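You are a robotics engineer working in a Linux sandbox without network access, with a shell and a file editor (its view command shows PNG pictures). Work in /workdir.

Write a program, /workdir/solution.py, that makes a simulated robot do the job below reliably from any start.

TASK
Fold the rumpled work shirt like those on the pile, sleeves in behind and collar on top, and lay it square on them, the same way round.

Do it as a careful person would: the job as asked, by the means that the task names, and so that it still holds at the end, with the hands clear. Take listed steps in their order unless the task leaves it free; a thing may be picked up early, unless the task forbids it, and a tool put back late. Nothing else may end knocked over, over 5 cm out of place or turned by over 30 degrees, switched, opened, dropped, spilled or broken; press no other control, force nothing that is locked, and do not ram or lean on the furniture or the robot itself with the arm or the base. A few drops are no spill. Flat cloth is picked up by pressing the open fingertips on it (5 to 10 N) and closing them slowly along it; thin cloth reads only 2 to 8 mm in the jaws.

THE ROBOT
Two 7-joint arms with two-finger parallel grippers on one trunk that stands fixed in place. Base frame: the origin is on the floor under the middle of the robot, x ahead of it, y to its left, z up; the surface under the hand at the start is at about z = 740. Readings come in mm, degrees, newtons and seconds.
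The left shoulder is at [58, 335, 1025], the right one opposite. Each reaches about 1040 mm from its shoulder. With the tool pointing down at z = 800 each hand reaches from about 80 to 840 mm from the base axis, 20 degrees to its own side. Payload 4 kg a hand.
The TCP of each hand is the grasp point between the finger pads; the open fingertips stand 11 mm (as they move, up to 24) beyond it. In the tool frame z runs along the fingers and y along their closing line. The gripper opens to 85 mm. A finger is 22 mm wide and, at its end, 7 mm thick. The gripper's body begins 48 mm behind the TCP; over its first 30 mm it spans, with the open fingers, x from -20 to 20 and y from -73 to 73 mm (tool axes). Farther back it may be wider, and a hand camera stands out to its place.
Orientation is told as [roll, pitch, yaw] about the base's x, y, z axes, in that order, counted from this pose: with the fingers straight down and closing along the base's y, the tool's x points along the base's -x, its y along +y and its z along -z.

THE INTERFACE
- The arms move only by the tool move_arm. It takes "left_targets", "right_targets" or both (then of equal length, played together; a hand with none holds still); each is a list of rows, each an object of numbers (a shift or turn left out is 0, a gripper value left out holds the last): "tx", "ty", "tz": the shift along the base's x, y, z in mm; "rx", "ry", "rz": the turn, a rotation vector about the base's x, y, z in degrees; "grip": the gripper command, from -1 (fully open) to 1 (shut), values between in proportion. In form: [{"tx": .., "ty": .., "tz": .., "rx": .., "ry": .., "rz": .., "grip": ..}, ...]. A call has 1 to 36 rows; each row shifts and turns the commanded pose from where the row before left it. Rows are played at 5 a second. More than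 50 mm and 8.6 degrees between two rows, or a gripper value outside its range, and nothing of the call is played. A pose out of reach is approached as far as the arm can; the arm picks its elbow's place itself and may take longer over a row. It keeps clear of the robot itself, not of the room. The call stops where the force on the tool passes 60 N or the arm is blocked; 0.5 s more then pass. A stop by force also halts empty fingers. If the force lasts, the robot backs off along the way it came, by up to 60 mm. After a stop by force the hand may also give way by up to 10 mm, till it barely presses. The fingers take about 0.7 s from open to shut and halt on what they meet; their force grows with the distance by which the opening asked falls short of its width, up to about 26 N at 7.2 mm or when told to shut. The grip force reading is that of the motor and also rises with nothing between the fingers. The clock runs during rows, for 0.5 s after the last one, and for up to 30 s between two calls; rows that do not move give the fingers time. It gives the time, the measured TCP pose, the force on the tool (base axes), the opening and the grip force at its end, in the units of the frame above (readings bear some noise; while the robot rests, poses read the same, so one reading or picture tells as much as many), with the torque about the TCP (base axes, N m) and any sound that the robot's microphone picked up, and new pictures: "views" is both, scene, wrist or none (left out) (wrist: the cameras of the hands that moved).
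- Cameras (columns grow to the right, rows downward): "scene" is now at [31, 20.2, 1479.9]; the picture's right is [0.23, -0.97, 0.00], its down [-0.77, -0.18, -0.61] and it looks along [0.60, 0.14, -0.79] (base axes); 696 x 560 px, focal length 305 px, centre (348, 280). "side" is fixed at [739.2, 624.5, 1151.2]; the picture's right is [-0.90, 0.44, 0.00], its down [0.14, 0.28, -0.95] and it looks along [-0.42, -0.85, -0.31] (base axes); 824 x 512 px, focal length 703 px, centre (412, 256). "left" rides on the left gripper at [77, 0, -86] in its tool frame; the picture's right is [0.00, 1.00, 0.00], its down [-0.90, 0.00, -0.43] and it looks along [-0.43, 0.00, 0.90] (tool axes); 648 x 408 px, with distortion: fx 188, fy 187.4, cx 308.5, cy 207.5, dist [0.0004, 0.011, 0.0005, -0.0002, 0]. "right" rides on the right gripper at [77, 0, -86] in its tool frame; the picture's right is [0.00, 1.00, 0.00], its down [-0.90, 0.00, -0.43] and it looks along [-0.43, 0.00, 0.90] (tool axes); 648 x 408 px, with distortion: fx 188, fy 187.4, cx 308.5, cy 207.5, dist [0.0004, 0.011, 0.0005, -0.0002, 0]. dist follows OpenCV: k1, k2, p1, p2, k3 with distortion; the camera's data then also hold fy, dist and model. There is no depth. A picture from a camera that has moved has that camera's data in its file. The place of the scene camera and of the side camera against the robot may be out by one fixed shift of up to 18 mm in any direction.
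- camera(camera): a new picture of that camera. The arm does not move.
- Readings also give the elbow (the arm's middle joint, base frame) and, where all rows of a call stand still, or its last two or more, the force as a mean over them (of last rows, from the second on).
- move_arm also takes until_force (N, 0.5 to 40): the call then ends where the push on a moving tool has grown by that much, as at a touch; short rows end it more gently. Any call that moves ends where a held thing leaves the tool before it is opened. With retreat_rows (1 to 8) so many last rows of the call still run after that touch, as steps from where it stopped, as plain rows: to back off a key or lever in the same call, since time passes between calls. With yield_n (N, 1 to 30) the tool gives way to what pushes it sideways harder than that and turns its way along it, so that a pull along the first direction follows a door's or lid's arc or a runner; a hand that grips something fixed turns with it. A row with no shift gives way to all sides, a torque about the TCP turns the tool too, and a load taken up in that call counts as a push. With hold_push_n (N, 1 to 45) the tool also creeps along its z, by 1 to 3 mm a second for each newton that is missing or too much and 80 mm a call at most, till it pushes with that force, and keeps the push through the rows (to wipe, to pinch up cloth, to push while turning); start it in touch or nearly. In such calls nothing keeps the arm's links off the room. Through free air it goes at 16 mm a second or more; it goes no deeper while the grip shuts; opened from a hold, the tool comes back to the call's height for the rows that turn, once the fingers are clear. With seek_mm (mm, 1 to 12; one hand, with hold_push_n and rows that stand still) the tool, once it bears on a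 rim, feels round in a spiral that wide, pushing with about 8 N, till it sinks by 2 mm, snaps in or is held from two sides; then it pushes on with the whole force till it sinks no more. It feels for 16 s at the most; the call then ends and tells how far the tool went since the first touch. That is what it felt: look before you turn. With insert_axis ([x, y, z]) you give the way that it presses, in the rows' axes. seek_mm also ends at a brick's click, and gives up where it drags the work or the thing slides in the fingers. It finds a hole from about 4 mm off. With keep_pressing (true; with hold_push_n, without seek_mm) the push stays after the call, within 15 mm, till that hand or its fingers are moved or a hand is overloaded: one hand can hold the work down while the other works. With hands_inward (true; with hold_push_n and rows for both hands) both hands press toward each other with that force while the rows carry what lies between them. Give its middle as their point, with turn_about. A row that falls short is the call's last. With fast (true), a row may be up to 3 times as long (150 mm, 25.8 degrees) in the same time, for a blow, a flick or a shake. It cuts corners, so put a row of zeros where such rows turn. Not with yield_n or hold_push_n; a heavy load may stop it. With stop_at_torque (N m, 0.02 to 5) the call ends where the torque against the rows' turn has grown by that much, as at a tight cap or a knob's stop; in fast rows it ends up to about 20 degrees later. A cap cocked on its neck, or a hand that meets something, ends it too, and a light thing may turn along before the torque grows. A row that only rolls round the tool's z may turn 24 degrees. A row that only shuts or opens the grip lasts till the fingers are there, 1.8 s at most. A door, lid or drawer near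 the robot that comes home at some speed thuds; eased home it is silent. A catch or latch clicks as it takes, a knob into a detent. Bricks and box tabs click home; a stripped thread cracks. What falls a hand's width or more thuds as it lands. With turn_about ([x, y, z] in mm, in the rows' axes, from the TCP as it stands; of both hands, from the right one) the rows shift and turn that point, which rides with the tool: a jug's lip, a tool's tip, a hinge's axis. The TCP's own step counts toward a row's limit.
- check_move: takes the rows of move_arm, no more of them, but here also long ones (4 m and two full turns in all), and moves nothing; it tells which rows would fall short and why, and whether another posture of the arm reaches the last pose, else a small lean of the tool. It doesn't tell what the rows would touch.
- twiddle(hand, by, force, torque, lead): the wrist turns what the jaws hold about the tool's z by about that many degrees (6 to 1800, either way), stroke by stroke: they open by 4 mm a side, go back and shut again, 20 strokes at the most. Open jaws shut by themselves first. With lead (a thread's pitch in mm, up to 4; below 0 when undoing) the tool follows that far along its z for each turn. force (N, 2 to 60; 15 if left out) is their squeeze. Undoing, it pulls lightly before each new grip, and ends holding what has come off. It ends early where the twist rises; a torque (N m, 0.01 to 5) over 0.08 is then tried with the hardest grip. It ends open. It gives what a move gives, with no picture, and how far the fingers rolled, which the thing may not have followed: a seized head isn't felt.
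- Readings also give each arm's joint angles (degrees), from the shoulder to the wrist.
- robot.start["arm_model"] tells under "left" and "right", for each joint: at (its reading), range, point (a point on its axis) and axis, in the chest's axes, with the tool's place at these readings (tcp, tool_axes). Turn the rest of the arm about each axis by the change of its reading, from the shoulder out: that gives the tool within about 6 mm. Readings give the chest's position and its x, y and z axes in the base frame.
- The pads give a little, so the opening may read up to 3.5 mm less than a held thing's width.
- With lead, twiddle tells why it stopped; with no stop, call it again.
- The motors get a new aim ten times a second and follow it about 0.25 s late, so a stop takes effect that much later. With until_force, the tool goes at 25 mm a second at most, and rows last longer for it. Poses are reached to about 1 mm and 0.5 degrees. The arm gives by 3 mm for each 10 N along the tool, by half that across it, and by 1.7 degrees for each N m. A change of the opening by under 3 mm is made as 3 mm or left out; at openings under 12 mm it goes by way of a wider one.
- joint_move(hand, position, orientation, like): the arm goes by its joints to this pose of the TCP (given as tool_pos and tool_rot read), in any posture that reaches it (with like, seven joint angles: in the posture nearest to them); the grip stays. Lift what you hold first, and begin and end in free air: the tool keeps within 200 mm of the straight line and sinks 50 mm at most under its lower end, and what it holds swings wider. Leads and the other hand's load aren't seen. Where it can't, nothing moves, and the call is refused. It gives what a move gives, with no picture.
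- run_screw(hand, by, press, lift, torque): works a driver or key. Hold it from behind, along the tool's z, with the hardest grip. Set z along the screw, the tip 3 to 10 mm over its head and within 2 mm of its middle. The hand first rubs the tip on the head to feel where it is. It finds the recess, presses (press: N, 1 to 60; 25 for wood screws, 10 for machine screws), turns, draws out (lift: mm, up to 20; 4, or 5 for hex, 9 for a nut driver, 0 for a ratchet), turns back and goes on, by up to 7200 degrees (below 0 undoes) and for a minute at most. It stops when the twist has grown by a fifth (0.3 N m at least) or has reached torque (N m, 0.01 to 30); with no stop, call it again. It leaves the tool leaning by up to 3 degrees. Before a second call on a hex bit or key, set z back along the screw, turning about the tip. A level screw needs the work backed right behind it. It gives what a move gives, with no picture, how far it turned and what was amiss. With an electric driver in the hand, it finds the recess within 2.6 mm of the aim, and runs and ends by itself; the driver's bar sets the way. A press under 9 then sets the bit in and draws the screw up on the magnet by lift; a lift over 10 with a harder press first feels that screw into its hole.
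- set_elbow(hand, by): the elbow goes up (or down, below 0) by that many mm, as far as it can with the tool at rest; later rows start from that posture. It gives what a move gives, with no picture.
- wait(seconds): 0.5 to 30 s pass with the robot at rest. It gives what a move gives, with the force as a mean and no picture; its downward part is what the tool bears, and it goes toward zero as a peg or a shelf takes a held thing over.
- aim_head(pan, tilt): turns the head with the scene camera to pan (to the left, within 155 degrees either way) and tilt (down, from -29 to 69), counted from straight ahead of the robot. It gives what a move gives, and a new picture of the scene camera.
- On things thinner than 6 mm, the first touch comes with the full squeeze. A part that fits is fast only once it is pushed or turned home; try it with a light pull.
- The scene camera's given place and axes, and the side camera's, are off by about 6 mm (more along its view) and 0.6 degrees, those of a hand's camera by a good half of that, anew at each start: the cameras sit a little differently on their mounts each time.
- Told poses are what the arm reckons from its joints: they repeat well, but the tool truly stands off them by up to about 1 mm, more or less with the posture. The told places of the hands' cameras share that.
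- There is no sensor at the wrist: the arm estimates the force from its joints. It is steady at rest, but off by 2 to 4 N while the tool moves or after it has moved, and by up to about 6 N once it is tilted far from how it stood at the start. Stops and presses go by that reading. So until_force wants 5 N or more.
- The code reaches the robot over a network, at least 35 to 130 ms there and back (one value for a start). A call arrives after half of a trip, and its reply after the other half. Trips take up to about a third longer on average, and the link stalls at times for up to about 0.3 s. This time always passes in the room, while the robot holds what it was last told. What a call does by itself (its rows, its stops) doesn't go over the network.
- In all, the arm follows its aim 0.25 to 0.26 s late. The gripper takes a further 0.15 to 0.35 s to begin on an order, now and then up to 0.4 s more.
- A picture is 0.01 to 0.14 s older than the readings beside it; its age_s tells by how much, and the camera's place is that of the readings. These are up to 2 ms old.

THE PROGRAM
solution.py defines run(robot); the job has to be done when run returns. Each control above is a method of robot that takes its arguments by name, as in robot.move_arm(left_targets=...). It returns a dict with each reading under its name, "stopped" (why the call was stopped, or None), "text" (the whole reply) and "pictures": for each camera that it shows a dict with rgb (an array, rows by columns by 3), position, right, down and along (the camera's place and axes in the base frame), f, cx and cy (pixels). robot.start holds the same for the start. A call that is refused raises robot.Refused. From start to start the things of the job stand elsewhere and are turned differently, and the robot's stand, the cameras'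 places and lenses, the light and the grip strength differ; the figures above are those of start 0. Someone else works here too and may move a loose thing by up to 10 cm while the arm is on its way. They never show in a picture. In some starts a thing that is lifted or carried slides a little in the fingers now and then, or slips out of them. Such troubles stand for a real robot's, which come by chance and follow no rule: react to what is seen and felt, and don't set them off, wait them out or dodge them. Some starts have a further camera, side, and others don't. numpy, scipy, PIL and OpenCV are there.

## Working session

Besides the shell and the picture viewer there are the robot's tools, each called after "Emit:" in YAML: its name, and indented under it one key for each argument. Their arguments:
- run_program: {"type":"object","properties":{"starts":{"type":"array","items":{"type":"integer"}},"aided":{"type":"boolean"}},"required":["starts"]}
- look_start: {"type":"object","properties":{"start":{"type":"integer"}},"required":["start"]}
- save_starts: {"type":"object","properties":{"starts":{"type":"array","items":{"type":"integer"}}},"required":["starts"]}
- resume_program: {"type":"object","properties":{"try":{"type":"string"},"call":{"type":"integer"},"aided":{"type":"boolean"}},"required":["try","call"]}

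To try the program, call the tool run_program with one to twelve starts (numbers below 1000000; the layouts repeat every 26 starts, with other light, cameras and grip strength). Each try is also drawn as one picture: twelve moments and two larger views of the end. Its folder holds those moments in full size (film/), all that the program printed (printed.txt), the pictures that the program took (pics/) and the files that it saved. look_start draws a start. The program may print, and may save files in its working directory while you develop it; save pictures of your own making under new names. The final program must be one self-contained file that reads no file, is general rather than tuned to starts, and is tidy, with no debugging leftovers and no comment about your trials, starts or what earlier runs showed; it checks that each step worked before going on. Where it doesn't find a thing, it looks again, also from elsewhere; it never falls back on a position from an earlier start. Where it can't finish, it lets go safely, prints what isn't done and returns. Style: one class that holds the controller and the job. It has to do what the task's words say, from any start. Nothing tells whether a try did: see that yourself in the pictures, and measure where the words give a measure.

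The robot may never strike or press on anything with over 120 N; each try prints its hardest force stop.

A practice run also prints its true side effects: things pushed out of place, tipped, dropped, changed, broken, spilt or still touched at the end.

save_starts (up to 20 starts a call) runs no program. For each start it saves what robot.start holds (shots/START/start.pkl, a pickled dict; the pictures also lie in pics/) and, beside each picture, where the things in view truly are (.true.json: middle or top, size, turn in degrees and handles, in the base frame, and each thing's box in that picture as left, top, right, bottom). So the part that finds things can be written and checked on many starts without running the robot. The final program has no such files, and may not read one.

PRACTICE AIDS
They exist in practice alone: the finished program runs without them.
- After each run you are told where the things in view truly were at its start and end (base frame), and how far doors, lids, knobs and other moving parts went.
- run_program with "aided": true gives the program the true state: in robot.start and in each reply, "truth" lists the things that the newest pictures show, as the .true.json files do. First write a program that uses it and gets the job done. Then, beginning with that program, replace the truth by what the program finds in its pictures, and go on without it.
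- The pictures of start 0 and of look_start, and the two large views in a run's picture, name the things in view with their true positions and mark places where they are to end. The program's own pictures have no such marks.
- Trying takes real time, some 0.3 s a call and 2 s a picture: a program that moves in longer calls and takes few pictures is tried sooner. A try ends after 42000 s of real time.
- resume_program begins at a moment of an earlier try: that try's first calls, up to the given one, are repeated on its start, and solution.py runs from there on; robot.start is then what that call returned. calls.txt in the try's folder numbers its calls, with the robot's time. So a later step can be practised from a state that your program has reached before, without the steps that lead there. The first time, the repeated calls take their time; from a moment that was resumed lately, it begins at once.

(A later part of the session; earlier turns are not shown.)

```bash
cd /workdir; sed -n 640,930p src/base.py
```

```text
            radial = outward @ unit(xy - SHOULDER[hand][:2])
            outward = outward * np.sign(radial + 1e-6)
            under_wrist = xy + WRIST_TO_TIPS * np.radians(scoop) * toward(closing)
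            leans = [least_lean(hand, above(under_wrist, height), outward, duck, cant) for height in (floor, floor + hover - 40)]
            if None not in leans and max(map(abs, leans)) < 56:
                lean, yaw = max(leans, key=abs), yaw_for(hand, xy, closing)
                turn = leaning(outward, lean) * leaning(toward(closing), -scoop) * Rotation.from_euler("z", yaw, degrees=True)
                tip = above(xy, floor + 9 * abs(np.sin(np.radians(lean))))
                strain = 80 * (1 - abs(radial)) if duck or cant else abs(lean)
                options.append((tip, turn, yaw, strain + 0.15 * abs(closing - normal)))
        return min(options, key=lambda option: option[3], default=(None, None, None, np.inf))

    def approach(self, goals, width, height=105.0):
        """Turn the wrists where they are, then bring each hand to hover over its (fingertip point, orientation, yaw)."""
        ready, hover = {}, {}
        for hand, (tip, turn, self.yaw[hand]) in goals.items():
            ready[hand] = [(self.tip(hand), attitude(hand, self.tip(hand), self.yaw[hand]), opening(width))]
            hover[hand] = [(tip + height * turn.apply(UP) + rise * UP, turn, None) for rise in (40, 0)]
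        for poses in (ready, hover):
            self.play(poses, fast=True)
            self.raise_elbows(goals)

    def pinch(self, spots, width=44.0, floor=0.5, scoop=0.0, lift=30.0, descent=(105, 14, 5)):
        """Press the open fingertips on the cloth at each hand's spot, shut them, lift, and check the hold."""
        goals = {hand: self.pinch_pose(hand, *spot, floor, scoop, descent[0])[:3] for hand, spot in spots.items()}
        if any(tip is None for tip, _, _ in goals.values()):
            raise Setback("the cloth is out of reach")
        self.approach(goals, width, descent[0])
        grasp = {hand: [(tip + height * UP, turn, None) for height in descent[1:]]
                 + [(tip, turn, None), (tip, turn, 1.0), (tip + lift * UP, turn, None)] for hand, (tip, turn, _) in goals.items()}
        self.holding |= set(spots)
        self.play(grasp)
        self.check_hold()

    def scooping(self, hand, xy, closing, width, floor):
        """The poses in which the outer finger slides from `xy` along the table to the inner one, and their yaw."""
        poses, count = [], int(width / 12)
        for gap, scoop in zip(np.linspace(width, 14, count), np.linspace(10, 17, count)):
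            height = floor + (gap / 2 + 7) * np.sin(np.radians(scoop)) - retraction(gap)
            tip, turn, yaw, _ = self.pinch_pose(hand, xy - (width - gap / 2) * toward(closing), closing, 0.0, height, scoop)
            if tip is None:
                raise Setback("the cloth is out of reach")
            poses.append((tip, turn, opening(gap)))
        return poses, yaw

    def pinch_layers(self, rims, width, floor):
        """Pinch a thick edge: the inner finger rests on top while the outer one pushes all layers toward it."""
        stages, goals = {}, {}
        for hand, rim in rims.items():
            stages[hand], yaw = self.scooping(hand, *rim, width, floor)
            goals[hand] = (*stages[hand][0][:2], yaw)
        self.approach(goals, width, 70.0)
        self.holding |= set(rims)
        self.play({hand: [(poses[0][0] + height * UP, poses[0][1], None) for height in (22, 9, 0)]
                   for hand, poses in stages.items()})
        self.play({hand: poses[1:] + [(*poses[-1][:2], 1.0)] for hand, poses in stages.items()})
        self.check_hold()

    def take(self, view, choose, least=TWO_LAYERS, pinch=None, width=44.0, floor=0.5, **how):
        """Pinch the spots that `choose` finds in a view; after a poor hold, look again and open wider.

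        Returns the places that are held and the view in which they were found.
        """
        for attempt in range(3):
            spots = choose(view)
            try:
                (pinch or self.pinch)(spots, width + 12 * (attempt > 0), min(floor, 2.0) if attempt else floor, **how)
                if self.hold() >= least or attempt == 2:
                    return {hand: spot[0] for hand, spot in spots.items()}, view
            except Slip:
                pass
            self.glide({hand: [above(self.tip(hand)[:2], 12)] for hand in spots}, ease=0)
            self.release({hand: 35 * toward(spot[1]) for hand, spot in spots.items()}, width=30)
            before, view = view, self.survey()
            if np.linalg.norm(centre(view.outline) - centre(before.outline)) > 30:
                raise Setback("the shirt was moved")
        raise Setback("the cloth could not be pinched")

    def hold(self):
        """The thinnest hold of the hands that should hold cloth."""
        return min((self.state[hand + "_width"] for hand in self.holding), default=np.inf)

    def check_hold(self):
        if self.hold() < ONE_LAYER:
            raise Slip("a hand holds no cloth")

    def carry(self, ways, **options):
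        self.glide(ways, **options)
        self.check_hold()

    def release(self, wipes, width=24.0, rise=0.0):
        """Open the fingers a little and stroke outward by each hand's shift, which lays the pinched end flat.

        Over other cloth the stroke has to rise, or it drags the end along.
        """
        poses = {}
        for hand, shift in wipes.items():
            tip, turn = self.tip(hand), self.orientation(hand)
            way = [tip + np.append(shift, rise) / 2, tip + np.append(shift, rise), tip + np.append(shift, 90)]
            poses[hand] = [(tip, turn, opening(width))] + [
                (p, attitude(hand, p, self.yaw[hand], self.duck[hand], self.cant[hand]), None) for p in way]
            self.duck[hand] = self.cant[hand] = 0.0
        self.holding -= set(wipes)
        self.play(poses)

    def lay(self, ends, drop, turn=0.0, turn_back=None):
        """Hang the cloth from both hands, then let it down moving away from the robot till they are at `ends`.

        With `turn_back`, each hand then comes back by so much, which folds the held side in.
        """
        far = np.mean([xy[0] for xy in ends.values()])
        travel = min(drop + 12, far - NEAREST_HANG)

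        def way(*stations):
            return {hand: [above((far - travel + ahead, xy[1]) + ahead / travel * np.array([xy[0] - far, 0]), height)
                           for ahead, height in stations] for hand, xy in ends.items()}

        yaws = {hand: yaw_for(hand, ends[hand], self.yaw[hand] + 90) for hand in HANDS}
        yaws = {hand: self.yaw[hand] + np.clip(yaws[hand] + turn - self.yaw[hand], -60, 60) for hand in HANDS}
        self.carry(way((0, drop + 40)), step=85, ease=3, yaws=yaws)
        self.carry(way((15, travel - 20), (0.8 * travel, 0.22 * travel), (travel, 8 if turn_back is None else 16)), ease=1)
        if turn_back is None:
            self.release({"left": np.array([38.0, 15.0]), "right": np.array([38.0, -15.0])})
        else:
            self.fold_over(ends, {hand: ends[hand] - (back, 0) for hand, back in zip(HANDS, turn_back)})
            self.release({"left": np.array([-16.0, 8.0]), "right": np.array([-16.0, -8.0])})

    def put_down(self, hand):
        """Let the shirt down from one hand on the free part of the table."""
        x, y = self.edge + 250, max(min(self.middle, 250.0), self.pile_edge() + 220)
        self.park(*(("right", y - 330) if hand == "left" else ("left", y + 330)))
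        self.carry({hand: [above((x, y), 740)]}, step=80, ease=3, yaws={hand: 180.0}, straighten=1)
        self.carry({hand: [above((x, y + 50), 70)]}, step=60, ease=1)
        self.release({hand: np.array([0.0, 10.0])}, width=70)

    def let_go(self):
        """After a setback: put down what is still held up, and clear the hands."""
        held = [hand for hand in HANDS if hand in self.holding and self.state[hand + "_width"] >= ONE_LAYER
                and self.tip(hand)[2] > PILE_TOP + 60]
        self.holding = set(held[:1])
        for hand in HANDS:
            if hand not in self.holding:
                tip = self.tip(hand)
                self.play({hand: [(tip, self.orientation(hand), opening(50))]})
                if tip[2] < 950:
                    back = np.append(30 * unit(SHOULDER[hand][:2] - tip[:2]), 0)
                    self.glide({hand: [tip + 60 * UP, tip + back + 200 * UP]}, step=70, ease=0, straighten=1)
        for hand in held[:1]:
            self.put_down(hand)
        self.home()

    # ---- spreading the shirt out ----

    def lay_by_diagonal(self, view, aim, floor):
        """Hang the shirt from the spot of its rim nearest to `aim`, take its lowest corner too, and lay it out.

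        Returns the two places at which it was let go.
        """
        def choose(seen):
            rim = seen.outline[seen.outline[:, 0] > self.edge + 12]
            beyond_reach = np.maximum(np.linalg.norm(rim - SHOULDER["left"][:2], axis=1) - 900, 0)
            point = rim[(np.linalg.norm(rim - aim, axis=1) + 10 * beyond_reach).argmin()]
            return seen.rim(point, give=55, inset=28) if heaped else seen.rim(point, give=40)

        heaped = floor > 1
        x, y = self.edge + 210, min(self.middle - 170, 170.0)
        if self.pinch_pose("left", *choose(view), floor, 8, hover=170)[0] is None:
            self.park("left", choose(view)[0][1] + 330)
            self.take(view, lambda seen: {"right": choose(seen)}, ONE_LAYER, floor=2.0, **HEAP_PINCH)
            self.put_down("right")
            return []
        self.park("right", min(y - 260, choose(view)[0][1] - 340))
        self.take(view, lambda seen: {"left": choose(seen)}, ONE_LAYER, floor=floor, **(HEAP_PINCH if heaped else {}))
        self.park("right", y - 260)
        self.carry({"left": [above((x, y), 860)]}, step=90, ease=3, yaws={"left": 180.0})
        lookout = [x - 20, y - 200, 1030]
        self.carry({"left": [above((x, y + 10), 770), above((x, y + 380), 420)], "right": [self.tip("right"), lookout]},
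                   step=60, ease=1, yaws={"right": 180.0})
        tail = self.pinch_tail(lookout)
        half = min(y + 780 - tail[1], 720.0, self.room - 70) / 2
        self.note("tail", y=y, tail=tail, half=half)
        far = min(self.edge + 530, 850.0)
        ends = {"left": np.array([far, self.middle + half - 10]), "right": np.array([far, self.middle - half - 10])}
        self.lay(ends, 530)
        return list(ends.values())

    def pinch_tail(self, lookout):
        """Pinch with the right hand the end of the shirt that trails on the table from the left; returns its place."""
        for attempt in range(4):
            view = self.shirt_in(*top_view([self.call("camera", camera="right")["pictures"]["right"]], TABLE + 4))
            spot = view and view.rim(view.farthest([0, -1]), give=40, inset=13 + 11 * attempt)
            if not spot or spot[0][1] > self.tip("left")[1] - 130:
                self.carry({"left": [self.tip("left") + [0, 90, -90]]}, ease=1)
                continue
            try:
                self.pinch({"right": spot}, min(44 + 14 * attempt, 72))
                return spot[0]
            except Slip:
                self.holding.discard("right")
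                self.check_hold()
                self.play({"right": [(self.tip("right"), self.orientation("right"), -1.0)]})
                self.glide({"right": [lookout]}, step=90, ease=0, yaws={"right": 180.0})
        raise Setback("the lowest corner could not be pinched")

    def lay_by_side(self, view, pose, hold, lies_open, fold):
        """Take one side by its upper `hold` and its hem corner, and lay the shirt along the table with that side farthest."""
        def choose(seen):
            places = place(pose, hold), seen.hem_corner(pose, np.sign(hold[0]))
            return {hand: seen.rim(np.maximum(xy, (self.edge + 22, -np.inf)), give)
                    for hand, xy, give in zip(HANDS, places, (30, 40))}

        held, _ = self.take(view, choose)
        between = held["left"] - held["right"]
        out = np.clip(2 * (SHOULDER_HOLD[1] - hold[1]), 0, 85)  # how far out on the sleeve the left hand holds
        span = np.clip(np.linalg.norm(between) + 6, 562, 580) if lies_open else 550 - 0.35 * out
        # Before the last fold, the whole of the near sleeve has to lie on the table.
        far, hem = max(self.edge + (556 if fold else 512), 803.0), self.middle - 330
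        ends = {"left": np.array([far + out, hem + span]), "right": np.array([far, hem])}
        self.note("lay", held=[unplace(pose, xy) for xy in held.values()], span=span, fold=fold, back=self.turn_back)
        self.lay(ends, SHIRT[:, 0].max() + SHOULDER_HOLD[0] - 10, wrap(90 - heading(between)) / 2, self.turn_back if fold else None)
        return list(ends.values())

    def open_pose(self, view):
        """The shirt's pose if its near half lies open with the collar to the left, else None; and its flaws, under 1 if flat."""
        points, normals = sample(whole(SHIRT))
        body = (points[:, 0] > -241) & (points[:, 0] < 110)
        guess = search(view.depth, view.outline, (points[body], normals[body]), np.zeros(2), range(66, 120, 6))[0]
        _, corners, neck, cost = view.frame(guess, 200)
        hem = corners[-1] + 238 * unit(corners[1] - corners[-1])
        pose = np.append(hem, heading(neck[:2] - hem))
        length, skew = np.linalg.norm(neck[:2] - pose[:2]), abs(wrap(neck[2] - pose[2]))
        slant = abs(wrap(heading(corners[-1] - corners[1]) - 90 - pose[2]))
        near, far = np.min([view.edges(pose, along) * (-1, 1) for along in (40, 200, 330)], axis=0)
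        creases = view.creases(pose, (-FOLD, 0), (30, 600))
        self.note("flat?", pose=pose, collar=cost, length=length, skew=skew, hem=slant, near=near, far=far, up=view.face_up(pose), creases=creases, excess=view.excess(pose, 1))
        if cost > 7 or not 590 < length < 690 or max(skew, slant) > 16 or near < 185 or far < 80:
            return None, np.inf
        return pose, max(cost / 6, abs(length - 650) / 30, skew / 9, slant / 8, (240 - near) / 25, creases / 0.055)

    def clear_side(self, view, ends):
        """A side whose hem corner shows: whether the left hand can take its upper end, the pose, and that hold."""
        sides = []
        for sign in (1, -1):
            pose, cost = view.side(sign)
            expected = any(np.linalg.norm(place(pose, (240 * sign, 0)) - end) < 130 for end in ends)
            leftward = 20 < wrap(pose[2]) < 160
            self.note("side", sign=sign, pose=pose, cost=cost, expected=expected, up=view.face_up(pose))
            if cost < (13.5 if expected and leftward else 10):
                sides.append((cost, leftward, pose, SHOULDER_HOLD * [sign, 1]))
        pose, cost = view.bare_hem()
        sleeve = unplace(pose, view.farthest(place((0, 0, pose[2]), (-0.7, 1))))
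        self.note("hem", pose=pose, cost=min(cost, 99), sleeve=sleeve)
        if cost < 7.2 and 430 < sleeve[1] < 640:
            sides.append((cost + 3, True, pose, sleeve))
        return min(sides, key=lambda side: side[0], default=(0, False, None, None))[1:]

    def spread(self):
        """Lay the shirt flat and face down along the table, its far side folded in; returns its view and pose."""
        ends, flips, misses, folded, blind = [], 0, 0, False, [NEAR, NEAR_RIGHT]
        while True:
            view = self.survey()
            pose, flaws = self.open_pose(view)
            lies_open = pose is not None
            if lies_open and folded:
                excess = view.excess(pose, 1)
                self.turn_back += np.clip(excess, -25, 25)
                if max(flaws, np.abs(excess).max() / 20) < max(1, flips / 4):
                    return view, pose
            if self.lays >= MOST_LAYS:
                raise Setback("the shirt would not lie flat")
            self.lays += 1
            folded = lies_open and view.face_up(pose)
            leftward, pose, hold = (True, pose, SHOULDER_HOLD * [-1, 1]) if lies_open else self.clear_side(view, ends)
            try:
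                if leftward and misses < 2 and flips < (8 if lies_open else 3):
                    ends, flips = self.lay_by_side(view, pose, hold, lies_open, folded), flips + 1
                else:
                    if flips and ends:
                        aim = ends[0] + (60, 100)  # the far shoulder, as the other hem corner then hangs lowest
                    elif pose is not None and misses < 2:
                        aim = place(pose, (np.copysign(335, hold[0]), 545))
                    elif ends:
                        aim, blind = blind[0], blind[::-1]
                    else:
                        aim = RIGHT if self.lays == 1 else LEFT
                    floor = 0.5 if ends else 7.0 if self.lays == 1 else 2.0
                    ends, flips, folded = self.lay_by_diagonal(view, aim, floor), 0, False
                misses = 0
            except Setback as setback:
                print(f"Spreading the shirt again: {setback}.")
                self.let_go()
```

```bash
cd /workdir; sed -n 930,1222p src/base.py
```

```text
                self.let_go()
                ends, misses, folded = [], misses + 1, False

    # ---- folding ----

    def check(self, faults):
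        """Raise the first of the named faults that is present; the last attempt goes on regardless."""
        present = [name for name, found in faults.items() if found]
        if present and self.strict:
            raise Setback(present[0])
        return present

    def fold_over(self, spots, targets):
        """Swing the pinched shoulder and hem corner over in an arc from `spots` to `targets`."""
        ways = {}
        for hand, landing in zip(HANDS, (22, 14)):
            middle, radius = (spots[hand] + targets[hand]) / 2, (spots[hand] - targets[hand]) / 2
            ways[hand] = [above(middle + radius * np.cos(angle), landing + 0.8 * np.linalg.norm(radius) * np.sin(angle))
                          for angle in np.radians([25, 50, 75, 105, 130, 155, 180])]
        self.carry(ways, step=38.0, ease=1)

    def fold_side(self, view, pose):
        """Fold the near side onto the back with its sleeve across it, making up in part for the far side's fold."""
        def choose(seen):
            out = np.clip(place(pose, (0, 545))[0] - self.edge - 18, 265, 338)
            return {"left": seen.rim(place(pose, (-out, np.interp(out, SHIRT[5:3:-1, 0], SHIRT[5:3:-1, 1]))), give=30),
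                    "right": seen.rim(seen.hem_corner(pose, -1), give=40)}

        excess = np.clip(view.excess(pose, 1), -24, 24)
        held, seen = self.take(view, choose, lift=15)
        pose = seen.follow(view, pose, pose)
        spots = unplace(pose, list(held.values()))
        targets = np.column_stack([excess - self.turn_over - spots[:, 0], (max(spots[0, 1] - 2, 548), spots[1, 1] + 2)])
        self.fold_over(held, dict(zip(HANDS, place(pose, targets))))
        self.release({hand: place((0, 0, pose[2]), (wipe, 0)) for hand, wipe in (("left", 36), ("right", 46))})
        view = self.survey(7)
        error = view.excess(pose, -1) + excess / 2
        self.turn_over -= np.clip(error, -25, 25)
        self.note("sides", held=spots, stops=targets[:, 0], pose=pose, error=error, edges=[view.edges(pose, a) for a in (40, 150, 300, 450, 570)], neck=unplace(pose, view.frame(pose)[2][:2]))
        widths = [np.ptp(view.edges(pose, along)) for along in range(300, 541, 40)]
        self.check({"the near side is not folded straight": np.abs(error).max() > 30,
                    "the sides are not folded straight": max(abs(np.mean(widths) - 274) / 26, np.ptp(widths) / 45) > 1})
        return view, pose

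    def far_and_near(self, spots):
        """Share out two spots that lie one behind the other; the near hand ducks under the far one's arm."""
        spots = sorted(spots, key=lambda spot: -spot[0][0])
        far, near = min((HANDS, HANDS[::-1]), key=lambda hands: max(
            self.pinch_pose(hand, *spot, 3.0)[3] for hand, spot in zip(hands, spots)) + 8 * (hands[0] == "right"))
        self.duck[near] = 1.0
        return dict(zip((far, near), spots))

    def fold_hem(self, view, pose):
        """Roll the hem over onto the shoulders; returns the package's view and pose."""
        def choose(seen):
            return self.far_and_near([(place(pose, (across, seen.ends(pose, across)[0] + 9)), pose[2] + 180, 60.0)
                                      for across in seen.edges(pose, 40) + (20, -20)])

        pose = view.frame(pose)[0]
        held, view = self.take(view, choose, width=52.0, floor=2.0, scoop=4, lift=20)
        pose, _, neck, _ = view.frame(pose)
        length, way = np.linalg.norm(neck[:2] - pose[:2]), toward(pose[2])
        drag = place(pose, (0, 620))[1] - max(300.0, self.pile_edge() + 375)
        if drag > 40:
            self.carry({hand: [above(xy + 8 * way, 70), above(xy + (12 - drag) * way, 70)] for hand, xy in held.items()}, ease=1)
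            pose, held = np.append(pose[:2] - drag * way, pose[2]), {hand: xy - drag * way for hand, xy in held.items()}
        reach = 2 * (length + GROWTH - FOLDED_LENGTH) - 28
        stations = ((30, 75), (110, 85), (reach - 150, 85), (reach - 40, 56), (reach, 38))
        self.carry({hand: [above(xy + ahead * way, height) for ahead, height in stations] for hand, xy in held.items()}, ease=1)
        self.release({hand: 28 * way + 6 * unit(xy - sum(held.values()) / 2) for hand, xy in held.items()}, width=32, rise=28)
        view = self.survey(12)
        pose = view.package(pose)
        self.check_package(view, pose)
        return view, pose

    def check_package(self, view, pose):
        edges = np.array([view.edges(pose, along) for along in range(30, 271, 10)])
        width, length = np.median(np.ptp(edges, axis=1)), view.length(pose)
        neck = view.frame(np.append(place(pose, (0, length - 670)), pose[2]))[2]
        self.note("package", pose=pose, edges=edges[::4], ends=[view.ends(pose, a) for a in (-115, -75, 0, 75, 115)], neck=unplace(pose, neck[:2]))
        print(f"The folded shirt measures {width:.0f} by {length:.0f} mm.")
        self.check({"the folded shirt is not of the pile's size": max(abs(width - 2 * FOLD), abs(length + GROWTH - FOLDED_LENGTH)) > TOLERANCE - 3,
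                    "something sticks out of the folded shirt": np.abs(edges).max() > width / 2 + 20,
                    "the collar is not in the middle": abs(unplace(pose, neck[:2])[0]) > TOLERANCE})

    # ---- stacking ----

    def slide_pile(self, target):
        """Push the pile sideways to the pose `target` with the right hand's spread fingertips, low on its side."""
        way = target[:2] - self.pile[:2]
        across = place((0, 0, self.pile[2]), (1, 0))
        normal = heading(across * np.sign(way @ across))
        slant = np.clip(wrap(heading(way) - normal), -28, 28)
        push = toward(normal + slant)
        contact = self.pile[:2] - push * (FOLD + 9) / np.cos(np.radians(slant))
        distance = way @ push
        yaw = yaw_for("right", contact + way / 2, self.pile[2])

        def low(mark, height=0.0):
            xy, turned = contact + mark * push, (target[2] - self.pile[2]) * np.clip(2 * mark / distance, 0, 1)
            for skew in range(0, 50, 3):
                outward = toward(self.pile[2] + turned - 90 + skew)
                lean = least_lean("right", above(xy, 60 * (mark < 0)), outward)
                if lean is not None and lean < 30:
                    break
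            else:
                raise Setback("the pile's side is out of reach")
            if way[1] < 0:
                lean = max(lean, 15.0) if lean > -1 else lean
            elif lean > 9:
                # Turn the hand so that neither fingertip stands higher than the lowest shirt.
                turned += max(0.0, skew - np.degrees(np.arcsin(0.14 / np.sin(np.radians(lean)))))
            turn = leaning(outward, lean) * Rotation.from_euler("z", yaw + turned, degrees=True)
            return above(xy, height + 2.5 + np.abs(turn.as_matrix()[2, :2]) @ [11, 33] - retraction(52)), turn, opening(52)

        self.approach({"right": (*low(-45)[:2], yaw)}, 52)
        self.play({"right": [low(-45, 40), low(-45, 12), low(-45)]})
        self.note("down", plan=low(-45)[0], off=self.tip("right") - low(-45)[0])
        self.play({"right": [low(-35), low(-25)]})
        self.note("down", plan=low(-25)[0], off=self.tip("right") - low(-25)[0])
        if self.tip("right")[2] > low(-25)[0][2] + 5:
            raise Setback("the fingers did not get down beside the pile")
        marks = np.append([-15, -5, 5, 17], np.linspace(32, max(distance - 10, 32), 2 + int(distance / 26)))
        self.play({"right": [low(mark) for mark in marks[marks < distance]]
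                   + [low(distance), low(distance - 15), low(distance - 40, 5), low(distance - 40, 150)]})
        self.yaw["right"] += target[2] - self.pile[2]
        self.pile = np.append(self.pile[:2] + distance * push, target[2])

    def square_pile(self):
        """Measure the pile, and push its top shirt back if a push has slid it along the one below."""
        for _ in range(3):
            left, right = self.locate_pile().edges(self.pile, 0)
            self.note("pile width", edges=[left, right])
            if right - left < 2 * FOLD + 25:
                return
            self.pile[:2] = place(self.pile, (left + FOLD, 0))
            self.slide_pile(np.append(place(self.pile, (right - left - 2 * FOLD + 15, 0)), self.pile[2]))
        raise Setback("the pile is not square")

    def fetch_pile(self, view):
        """Slide the pile toward the folded shirt if the left hand could not otherwise reach over it."""
        self.locate_pile()
        for attempt in range(3):
            corners = place(self.pile, [(-115, 205), (-115, -180)]) - SHOULDER["left"][:2]
            wanted = max(-y - np.sqrt(max(reach ** 2 - x ** 2, 0)) for (x, y), reach in zip(corners, (930, 860)))
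            distance = min(wanted, view.outline[:, 1].min() - self.pile_edge() - 70)
            if distance < (50 if attempt else 30):
                return
            if self.pile_home is None:
                self.pile_home = self.pile.copy()
            self.slide_pile(self.pile + [0, distance, 0])
            self.square_pile()
        raise Setback("the pile could not be brought within reach")

    def return_pile(self):
        """Push the pile back to where it stood."""
        for attempt in range(4):
            if self.pile_home is None or abs(self.pile_home[1] - self.pile[1]) < 18:
                return
            if attempt < 3:
                before, pose = self.view_pile(PILE_TOP + 5), self.pile
                self.slide_pile(self.pile_home)
                self.pile = self.view_pile(PILE_TOP + 5).follow(before, pose, self.pile)
                self.note("returned", pose=self.pile, home=self.pile_home)
        raise Setback("the pile is not back in its place")

    def stack(self, view, pose):
        """Lift the package by its fold, turn it, and lay it on the pile collar first, toward the robot.

        Each hand holds over the middle of a side flap, so that the flap does not swing open.
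        """
        def choose(seen):
            for apart in range(122, 200, 4):
                spots = zip(HANDS, seen.edges(pose, 45).mean() + 60 - np.array([0, apart]), (160, 200))
                rims = {hand: (place(pose, (across, seen.ends(pose, across)[0] - 7)), pose[2] + turn) for hand, across, turn in spots}
                far = self.scooping("left", *rims["left"], 50, 0)[0]
                self.cant["right"] = 12 + min(-np.degrees(far[-1][1].apply(UP)[0]), 30)
                near = self.scooping("right", *rims["right"], 50, 0)[0]
                if min(map(camera_gap, near, far)) > 62:
                    break
            self.note("inset", apart=apart, gap=min(map(camera_gap, near, far)))
            return rims

        _, view = self.take(view, choose, ALL_LAYERS, self.pinch_layers, width=50.0, floor=0.0)
        pose = view.package(np.append(place(pose, (0, -40)), pose[2]))
        across, bites = (dict(zip(HANDS, values)) for values in unplace(pose, [self.tip(hand)[:2] for hand in HANDS]).T)
        bite = np.mean(list(bites.values()))
        # The hand that holds nearer to the collar stays lower, so that the shirt hangs straight.
        lower = {hand: bites[hand] - bite for hand in HANDS}
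        hang, lift = view.length(pose) - 45, PILE_TOP - TABLE
        last = 43 - (view.length(pose) + GROWTH) / 2
        self.note("stack", pose=pose, held=[unplace(pose, self.tip(hand)[:2]) for hand in HANDS], hang=hang)
        self.carry({hand: [above(place(pose, (across[hand], bite + ahead * hang)), rise * hang + 15 - lower[hand])
                           for ahead, rise in ((0, 0.1), (0.15, 0.5), (0.3, 0.9), (0.2, 1.15))] for hand in HANDS}, step=38)
        self.on_pile = True
        origin, start = place(pose, (0, bite + 0.2 * hang)), place(self.pile, (0, last + hang + 25))
        turn = wrap(self.pile[2] + 180 - pose[2])
        yaws = {}
        for hand, most in zip(HANDS, (148, 115)):
            yaws[hand] = min(self.yaw[hand] + turn, heading(self.pile[:2] - SHOULDER[hand][:2]) + 180 + most)
        route = [(*(origin + (start - origin) * done), pose[2] + turn * done) for done in np.linspace(0.2, 1, 5)]
        self.carry({hand: [above(place(stop, (across[hand], 0)), hang + lift + 35 - lower[hand]) for stop in route]
                    for hand in HANDS}, yaws=yaws, step=38, ease=5, straighten=1)
        stations = ((hang + 25, hang, 0), (hang - 25, hang - 40, 0), (90, 70, 0.3), (35, 30, 1), (0, 20, 1))
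        self.carry({hand: [above(place(self.pile, (-across[hand], last + ahead + flat * lower[hand])),
                                 lift + height - (1 - flat) * lower[hand]) for ahead, height, flat in stations]
                    for hand in HANDS}, step=36)
        self.release({hand: place((0, 0, self.pile[2]), (0, -36)) for hand in HANDS}, width=40)

    def check_stack(self):
        """Check that the shirt lies on the pile, print up and within its edges; returns the faults."""
        view = self.view_pile(PILE_TOP + 10)
        overhang = (np.abs(unplace(self.pile, view.outline)).max(0) - (FOLD, FOLDED_LENGTH / 2)).max()
        lettering = unplace(self.pile, view.lettering())
        offset, slant = np.inf, np.inf
        if len(lettering) > 40:
            offset, slant = np.abs(lettering.mean(0) - PRINT).max(), np.degrees(np.arctan(np.polyfit(*lettering.T, 1)[0]))
        self.note("placed", edges=[view.edges(self.pile, a) for a in (-150, -75, 0, 60, 120)], ends=[view.ends(self.pile, a) for a in (-115, -75, 0, 75, 115)], print=lettering.mean(0) if len(lettering) else 0, slant=slant, creases=view.creases(self.pile, (-110, 110), (-150, 90)))
        print(f"On the pile it overhangs by {overhang:.0f} mm, and its print is {offset:.0f} mm out of place.")
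        return self.check({"the shirt overhangs the pile": overhang > TOLERANCE + 5,
                           "the shirt does not lie square on the pile": offset > TOLERANCE + 3 or abs(slant) > 15})

    def clear_pile(self):
        """Take the shirt off the pile if it touches it, and put it down on the free part of the table."""
        for angle in (130, -130, 20, 160, -30):
            beside = self.shirt_in(*top_view(self.scan({"left": self.middle + 210, "right": self.middle - 210}), TABLE + 4))
            if beside and beside.outline[:, 1].min() > self.pile_edge() + 35:
                self.on_pile = False
                return
            view = self.view_pile(PILE_TOP)
            spot = view.rim(view.farthest(toward(self.pile[2] + angle)), give=55, inset=24)
            raised = (np.abs(unplace(self.pile, spot[0])) < (FOLD + 40, FOLDED_LENGTH / 2 + 40)).all()
            try:
                self.pinch({"right": spot}, floor=2.0 + raised * (PILE_TOP - TABLE), lift=120, **HEAP_PINCH)
                self.put_down("right")
            except Setback:
                self.let_go()
        raise Setback("the shirt could not be taken off the pile")

    # ---- the job ----

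    def prepare(self):
        self.home()
        self.find_workspace()
        self.calibrate("right", self.pile[:2], PILE_TOP - 6)
        heap = centre(self.survey(30).outline)
        self.park("right", heap[1] - 450)
        self.calibrate("left", heap, TABLE + 30)

    def start_over(self):
        self.let_go()
        if self.on_pile:
            self.clear_pile()
        self.locate_pile()
        self.return_pile()
        self.measure_room()

    def fold_and_stack(self):
        """Returns what is amiss with the shirt on the pile."""
        view, pose = self.fold_hem(*self.fold_side(*self.spread()))
        self.fetch_pile(view)
        self.stack(view, pose)
        return self.check_stack()

    def run(self):
        troubles = (Setback, self.robot.Refused)
        undone, prepared = [], False
        for attempt in range(ATTEMPTS):
            self.strict = attempt < ATTEMPTS - 1 and self.lays < MOST_LAYS - 5
            try:
                if prepared:
                    self.start_over()
                else:
                    self.prepare()
                    prepared = True
                undone = self.fold_and_stack()
                break
            except troubles as trouble:
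                print(f"Attempt {attempt + 1} did not work out: {trouble}.")
                undone = [f"the shirt is not folded and stacked ({trouble})"]
        for step in (self.let_go, self.return_pile, self.home):
            try:
                step()
            except troubles as trouble:
                undone.append(str(trouble))
        print("Not done: " + "; ".join(undone) + "." if undone else "The shirt lies folded on the pile.")

    def note(self, what, **facts):
        pass


def run(robot):
    ShirtFolder(robot).run()
```

```bash
cd /workdir; cp src/base.py dev/base_028.py; cat dev/ed.py; cat dev/build.py; tail -5 solution.py; cat dev/sum.sh; cat dev/stk.py | head -60
```

```text
P='/workdir/src/base.py'; S=[open(P).read()]
def rep(a,b,n=1):
    assert S[0].count(a)==n,(a,S[0].count(a)); S[0]=S[0].replace(a,b)
def between(a,b,new):
    s=S[0]; i=s.index(a); j=s.index(b,i); S[0]=s[:i]+new+s[j:]
def save(): open(P,'w').write(S[0])
# build.py dev [limit] | final : writes a self-contained /workdir/solution.py
import sys,re
s=open('/workdir/src/base.py').read()
if sys.argv[1]=='dev':
    s=s[:s.rindex('\n\ndef run(robot):')]
    d=open('/workdir/src/devbot.py').read()
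    d=d.replace("; sys.path.insert(0,'/workdir/src')",'').replace('import base\nfrom base import *\n','').replace("base.print=lambda *a:s.log('PRINT',*a)","globals()['print']=lambda *a:s.log('PRINT',*a)")
    d=d.replace("def log(s,*a): print(*a,file=s.f,flush=True)","def log(s,*a): s.f.write(' '.join(map(str,a))+'\\n'); s.f.flush()")
    if sys.argv[2:]: d=d.replace('limit=6000','limit='+sys.argv[2])
    s+='\n\n'+d+'\nV={}\ndef job(b,v={}):\n    b.__dict__.update(v)\n    try: b.run()\n    except Quit: pass\ndef run(robot):\n    job(Dev(robot))\n'
else:
    s=s.replace('''\n    def note(self, what, **facts):\n        pass\n''','')
    s=re.sub(r'\n +self\.note\(.*','',s)
open('/workdir/solution.py','w').write(s)
def run(robot):
    job(Dev(robot))
def lenient(s,faults):
    s.log('   >> FAULTS',[k for k,v in faults.items() if v]); return []
Dev.check=lenient
#!/bin/bash
for d in /workdir/runs/$1_start*; do echo "=== ${d##*/}"; python3 - $d/log.txt <<'P'
import sys,re
n=0;last=''
for l in open(sys.argv[1]):
    m=re.match(r'#(\d+) \[([\d.]+)\|(\d+)',l)
    if m: n=m.group(1); t=int(m.group(3))//60; continue
    l=l.strip().replace(', ',',').replace('>> ','')
    l=re.sub(r'(\d\d+)\.\d+',r'\1',l); l=re.sub(r'\.0\b','',l)
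    if l.startswith('flat?'):
        g=dict(re.findall(r'(\w+)=(\[[^]]*\]|\S+)',l))
        if float(g['collar'])>9 or float(g['near'])<120: continue
    elif l.startswith('side '):
        if float(re.search(r'cost=(\S+)',l).group(1))>13.5: continue
    elif not re.match('PRINT|lay |tail|sides|package|placed|true|stack|returned|QUIT',l): continue
    if l!=last: print(f'{n}/{t}m',l[:280])
    last=l
P
done
# stk.py RUN... : half folded, strip, package, scene pictures of the stack carry, placed
import sys; sys.path.insert(0,'/workdir/dev')
from folds import *
rows=[]
def tv(r,n,pose,a0,a1,w=200):
    A,B=np.meshgrid(np.arange(w,-w,-1.3),np.arange(a1,a0,-1.3),indexing='ij'); xy=place(np.array(pose),np.dstack([A,B]).reshape(-1,2)).reshape(A.shape+(2,))
    o=top(r,n,xy)
    for c in(143,0,-143): o[int((w-c)/1.3),::4]=(0,255,255)
    return o
for a in sys.argv[1:]:
    r,_,i=a.partition('/'); i=int(i or -1); sc=scenes(r); S=sorted(glob.glob(f'/workdir/runs/{r}/pics/*_scene.png'))[1:]
    n,k=list(notes(r,'stack'))[i]; ns,ks=[x for x in notes(r,'sides') if x[0]<n][-1]; npk,kp=[x for x in notes(r,'package') if x[0]<n][-1]
    ims=[tv(r,ns,ks['pose'],-20,680),tv(r,npk,kp['pose'],-20,380)]
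    tips={int(m.group(1)):(np.array(eval(m.group(2)))+eval(m.group(3)))/2 for m in (re.match(r'#(\d+).*L\[(.*?)\].*R\[(.*?)\]',l) for l in open(f'/workdir/runs/{r}/log.txt')) if m}
    for c in [x for x in sc if x>n and sc[x][1]=='stack'][:2]:
        f=S[sc[c][0]]; j=json.load(open(f[:-4]+'.json')); pic={q:np.array(j[q],float) for q in('position','right','down','along')}; pic.update(f=j['f'],cx=j['cx'],cy=j['cy'])
        u,v,_=project(pic,(tips[c]-[0,0,130])[None]); im=cv2.getRectSubPix(cv2.imread(f),(190,190),(float(u[0]),float(v[0]))); ims.append(cv2.resize(np.clip(im*1.4,0,255).astype(np.uint8),(308,308),interpolation=cv2.INTER_CUBIC))
    pl=[x for x in notes(r,'placed') if x[0]>n]
    if pl: pose=[x for x in notes(r,'pile pose') if x[0]<=pl[0][0]][-1][1]['pose']; ims.append(tv(r,pl[0][0],pose,-215,215))
    cv2.putText(ims[0],a,(4,14),0,.5,(0,255,255),1); rows.append(np.hstack([i[:307] for i in ims]))
W=max(x.shape[1] for x in rows); cv2.imwrite('/workdir/view/h.png',np.vstack([np.pad(x,((0,3),(0,W-x.shape[1]),(0,0))) for x in rows]))
```

```bash
cd /workdir; grep -h "flat?" runs/02[6-8]_start*/log.txt | awk '{print}' | cut -c1-230 | tail -70
```

```text
   >> flat? pose=[638.5, -135.0, 68.6] collar=15.0 length=629.5 skew=1.9 hem=2.0 near=-0.0 far=-115.2 up=0.0 creases=0.041 excess=[-135.0, -194.2]
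   >> flat? pose=[1048.3, -171.7, 134.0] collar=1.7 length=622.0 skew=3.9 hem=0.978 near=246.6 far=-179.4 up=0.0 creases=0.008 excess=[99.5, -239.1]
   >> flat? pose=[616.0, -331.0, 94.5] collar=1.8 length=653.7 skew=1.0 hem=4.7 near=237.6 far=238.1 up=1.0 creases=0.0 excess=[132.1, 102.5]
   >> flat? pose=[716.0, -331.0, 97.2] collar=2.6 length=634.4 skew=4.2 hem=6.5 near=226.3 far=92.5 up=0.0 creases=0.063 excess=[-4.4, -32.5]
   >> flat? pose=[641.3, -331.6, 93.0] collar=2.4 length=658.0 skew=0.16 hem=1.4 near=241.8 far=230.6 up=1.0 creases=0.041 excess=[97.7, 99.6]
   >> flat? pose=[673.6, -319.0, 92.5] collar=1.1 length=656.3 skew=1.4 hem=5.7 near=225.5 far=134.2 up=0.0 creases=0.038 excess=[6.7, 2.8]
   >> flat? pose=[574.4, -81.0, 72.5] collar=15.0 length=632.9 skew=1.5 hem=1.1 near=-0.0 far=-108.0 up=0.0 creases=0.03 excess=[-135.0, -191.0]
   >> flat? pose=[595.1, -127.4, 44.6] collar=15.0 length=636.1 skew=0.448 hem=1.4 near=239.2 far=-119.7 up=0.0 creases=0.007 excess=[-332.4, -43.2]
   >> flat? pose=[622.0, -256.9, 90.0] collar=15.0 length=635.0 skew=0.004 hem=0.723 near=238.0 far=234.0 up=0.0 creases=0.026 excess=[136.5, 100.4]
   >> flat? pose=[625.9, -261.5, 91.4] collar=4.7 length=574.0 skew=8.1 hem=3.2 near=230.0 far=217.3 up=1.0 creases=0.088 excess=[146.5, 88.5]
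   >> flat? pose=[647.7, -264.4, 87.9] collar=1.5 length=641.4 skew=2.0 hem=0.892 near=239.5 far=187.2 up=0.0 creases=0.034 excess=[88.0, 55.5]
   >> flat? pose=[623.9, -278.5, 91.2] collar=0.984 length=654.7 skew=1.8 hem=0.15 near=245.1 far=195.0 up=1.0 creases=0.066 excess=[79.9, 69.2]
   >> flat? pose=[593.9, -280.1, 90.5] collar=1.1 length=660.0 skew=0.101 hem=2.5 near=236.2 far=120.5 up=0.0 creases=0.035 excess=[-2.1, -8.3]
   >> flat? pose=[654.0, -244.4, 67.5] collar=15.0 length=628.6 skew=1.4 hem=2.7 near=-0.0 far=-126.1 up=0.0 creases=0.027 excess=[-135.0, -197.4]
   >> flat? pose=[1107.8, -339.3, 138.1] collar=2.2 length=671.7 skew=0.012 hem=9.4 near=236.4 far=-200.4 up=0.0 creases=0.0 excess=[53.0, -269.7]
   >> flat? pose=[629.9, -442.1, 92.6] collar=1.5 length=657.1 skew=1.1 hem=4.1 near=237.3 far=235.6 up=1.0 creases=0.0 excess=[115.9, 102.2]
   >> flat? pose=[652.0, -430.6, 88.7] collar=1.2 length=670.1 skew=0.454 hem=0.683 near=240.7 far=138.7 up=0.0 creases=0.001 excess=[1.4, 6.9]
   >> flat? pose=[628.8, 221.8, 68.8] collar=15.0 length=631.2 skew=1.2 hem=2.0 near=-0.0 far=-102.1 up=0.0 creases=0.023 excess=[-135.0, -189.1]
   >> flat? pose=[994.7, 171.1, 136.2] collar=2.2 length=603.7 skew=5.5 hem=2.6 near=253.2 far=-188.5 up=0.0 creases=0.0 excess=[94.2, -236.7]
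   >> flat? pose=[602.0, -24.0, 93.2] collar=1.3 length=649.6 skew=3.7 hem=3.7 near=225.5 far=237.3 up=1.0 creases=0.006 excess=[117.7, 105.6]
   >> flat? pose=[593.9, -19.7, 88.8] collar=0.976 length=666.6 skew=0.697 hem=0.662 near=234.2 far=135.4 up=0.0 creases=0.002 excess=[-1.1, 3.9]
   >> flat? pose=[753.2, -56.4, 99.8] collar=15.0 length=629.8 skew=1.9 hem=1.7 near=-0.0 far=-107.3 up=0.0 creases=0.03 excess=[-135.0, -191.7]
   >> flat? pose=[528.8, -5.1, 51.7] collar=6.0 length=530.2 skew=19.0 hem=3.0 near=167.8 far=169.5 up=0.0 creases=0.053 excess=[-41.0, 196.8]
   >> flat? pose=[596.9, -203.8, 84.6] collar=15.0 length=692.9 skew=0.094 hem=12.2 near=-178.4 far=251.9 up=0.0 creases=0.0 excess=[111.4, 129.3]
   >> flat? pose=[679.8, -261.1, 89.4] collar=15.0 length=631.8 skew=0.05 hem=1.6 near=236.1 far=231.8 up=0.0 creases=0.03 excess=[134.7, 97.8]
   >> flat? pose=[717.9, -264.0, 89.8] collar=1.4 length=625.9 skew=5.5 hem=1.3 near=226.8 far=234.0 up=1.0 creases=0.026 excess=[126.5, 99.4]
   >> flat? pose=[703.5, -263.6, 87.2] collar=1.5 length=650.4 skew=2.9 hem=0.956 near=235.7 far=124.9 up=0.0 creases=0.03 excess=[-14.6, -3.2]
   >> flat? pose=[544.8, -220.6, 56.3] collar=15.0 length=627.5 skew=1.8 hem=2.1 near=-0.0 far=-126.4 up=0.0 creases=0.043 excess=[-135.0, -197.4]
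   >> flat? pose=[956.1, -179.9, 136.3] collar=5.0 length=624.0 skew=8.9 hem=4.0 near=234.6 far=-188.7 up=0.0 creases=0.008 excess=[83.0, -252.3]
   >> flat? pose=[585.9, -326.1, 90.8] collar=1.3 length=655.1 skew=2.1 hem=2.8 near=237.1 far=235.1 up=1.0 creases=0.001 excess=[112.5, 100.4]
   >> flat? pose=[586.0, -331.4, 89.8] collar=1.1 length=666.7 skew=1.4 hem=0.797 near=242.1 far=133.9 up=0.0 creases=0.0 excess=[0.99, 0.63]
   >> flat? pose=[598.0, -51.2, 79.3] collar=15.0 length=631.1 skew=0.507 hem=2.2 near=-0.0 far=-12.7 up=0.0 creases=0.048 excess=[-135.0, -147.5]
   >> flat? pose=[632.0, 345.5, 70.3] collar=15.0 length=632.1 skew=1.4 hem=1.4 near=-0.0 far=-111.9 up=0.0 creases=0.037 excess=[-140.0, -196.1]
   >> flat? pose=[988.4, 352.9, 130.2] collar=4.7 length=529.7 skew=11.8 hem=23.2 near=247.4 far=-116.8 up=0.0 creases=0.008 excess=[60.8, -177.3]
   >> flat? pose=[628.0, 137.0, 93.4] collar=1.4 length=650.1 skew=2.8 hem=3.1 near=235.2 far=232.5 up=1.0 creases=0.008 excess=[109.9, 93.1]
   >> flat? pose=[655.9, 142.9, 89.4] collar=1.5 length=642.6 skew=3.8 hem=0.593 near=236.2 far=137.7 up=0.0 creases=0.05 excess=[0.323, 0.022]
   >> flat? pose=[575.2, -295.0, 60.0] collar=15.0 length=630.8 skew=1.8 hem=0.566 near=-0.0 far=-97.5 up=0.0 creases=0.047 excess=[-140.0, -189.3]
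   >> flat? pose=[992.3, -235.7, 136.8] collar=3.9 length=628.6 skew=0.215 hem=1.8 near=222.0 far=-166.0 up=0.0 creases=0.0 excess=[94.3, -223.9]
   >> flat? pose=[602.0, -377.0, 91.7] collar=1.3 length=652.5 skew=0.039 hem=2.5 near=234.3 far=232.0 up=1.0 creases=0.029 excess=[104.8, 92.7]
   >> flat? pose=[598.0, -365.3, 89.2] collar=1.2 length=665.9 skew=1.4 hem=0.462 near=242.5 far=137.5 up=0.0 creases=0.0 excess=[2.6, 4.3]
   >> flat? pose=[720.5, -291.7, 57.7] collar=15.0 length=628.5 skew=1.8 hem=1.5 near=-0.0 far=-71.9 up=0.0 creases=0.048 excess=[-140.0, -182.6]
   >> flat? pose=[681.6, -308.4, 73.5] collar=12.4 length=654.0 skew=20.2 hem=12.8 near=-58.1 far=106.9 up=0.0 creases=0.06 excess=[-83.8, 44.5]
   >> flat? pose=[689.9, -380.8, 92.9] collar=1.6 length=638.4 skew=0.407 hem=1.1 near=237.9 far=225.2 up=1.0 creases=0.047 excess=[103.7, 87.9]
   >> flat? pose=[712.0, -380.0, 90.0] collar=1.3 length=667.6 skew=1.8 hem=0.906 near=242.0 far=130.0 up=0.0 creases=0.006 excess=[-5.0, -6.1]
   >> flat? pose=[628.5, 221.0, 68.8] collar=15.0 length=632.0 skew=1.3 hem=1.9 near=-0.0 far=-99.6 up=0.0 creases=0.023 excess=[-140.0, -193.1]
   >> flat? pose=[958.0, 178.0, 133.3] collar=4.5 length=579.1 skew=9.8 hem=13.0 near=252.4 far=-158.4 up=0.0 creases=0.007 excess=[90.4, -215.3]
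   >> flat? pose=[598.0, -23.0, 92.3] collar=1.3 length=656.2 skew=0.731 hem=2.0 near=237.2 far=234.4 up=1.0 creases=0.004 excess=[105.5, 92.9]
   >> flat? pose=[608.0, -11.4, 90.0] collar=1.8 length=651.3 skew=4.0 hem=0.616 near=244.0 far=130.0 up=0.0 creases=0.01 excess=[-2.6, -10.0]
   >> flat? pose=[660.0, -269.4, 89.9] collar=15.0 length=633.7 skew=1.9 hem=0.692 near=-0.0 far=-106.2 up=0.0 creases=0.023 excess=[-140.0, -196.8]
   >> flat? pose=[688.7, -388.7, 71.2] collar=7.1 length=580.8 skew=6.6 hem=12.8 near=168.0 far=55.3 up=0.0 creases=0.031 excess=[-121.7, -22.4]
   >> flat? pose=[936.4, -313.9, 138.8] collar=1.7 length=578.8 skew=4.5 hem=10.2 near=251.7 far=-167.4 up=1.0 creases=0.014 excess=[129.8, -228.6]
   >> flat? pose=[662.8, -415.5, 98.2] collar=15.0 length=637.8 skew=0.998 hem=13.9 near=198.5 far=191.5 up=0.0 creases=0.023 excess=[94.9, 62.8]
   >> flat? pose=[675.8, -418.2, 70.2] collar=9.8 length=595.6 skew=8.3 hem=12.2 near=205.3 far=53.0 up=0.0 creases=0.048 excess=[-146.2, -0.5]
   >> flat? pose=[630.9, -447.7, 79.1] collar=6.0 length=659.1 skew=1.1 hem=3.2 near=241.1 far=146.4 up=1.0 creases=0.048 excess=[-24.6, 56.8]
   >> flat? pose=[616.0, -486.6, 91.1] collar=2.2 length=660.0 skew=0.663 hem=1.7 near=232.3 far=132.9 up=0.0 creases=0.0 excess=[8.4, -0.7]
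   >> flat? pose=[543.7, -220.4, 56.5] collar=15.0 length=629.6 skew=1.7 hem=1.4 near=-0.0 far=-121.9 up=0.0 creases=0.044 excess=[-140.0, -199.1]
   >> flat? pose=[926.8, -178.4, 134.4] collar=1.9 length=613.5 skew=0.572 hem=2.4 near=232.9 far=-154.9 up=0.0 creases=0.0 excess=[108.7, -214.3]
   >> flat? pose=[595.8, -317.2, 88.5] collar=1.0 length=651.4 skew=0.821 hem=0.724 near=239.1 far=229.6 up=1.0 creases=0.041 excess=[81.7, 94.3]
   >> flat? pose=[577.9, -320.3, 89.5] collar=5.0 length=641.1 skew=6.2 hem=0.977 near=233.1 far=145.7 up=0.0 creases=0.001 excess=[4.4, 8.2]
```

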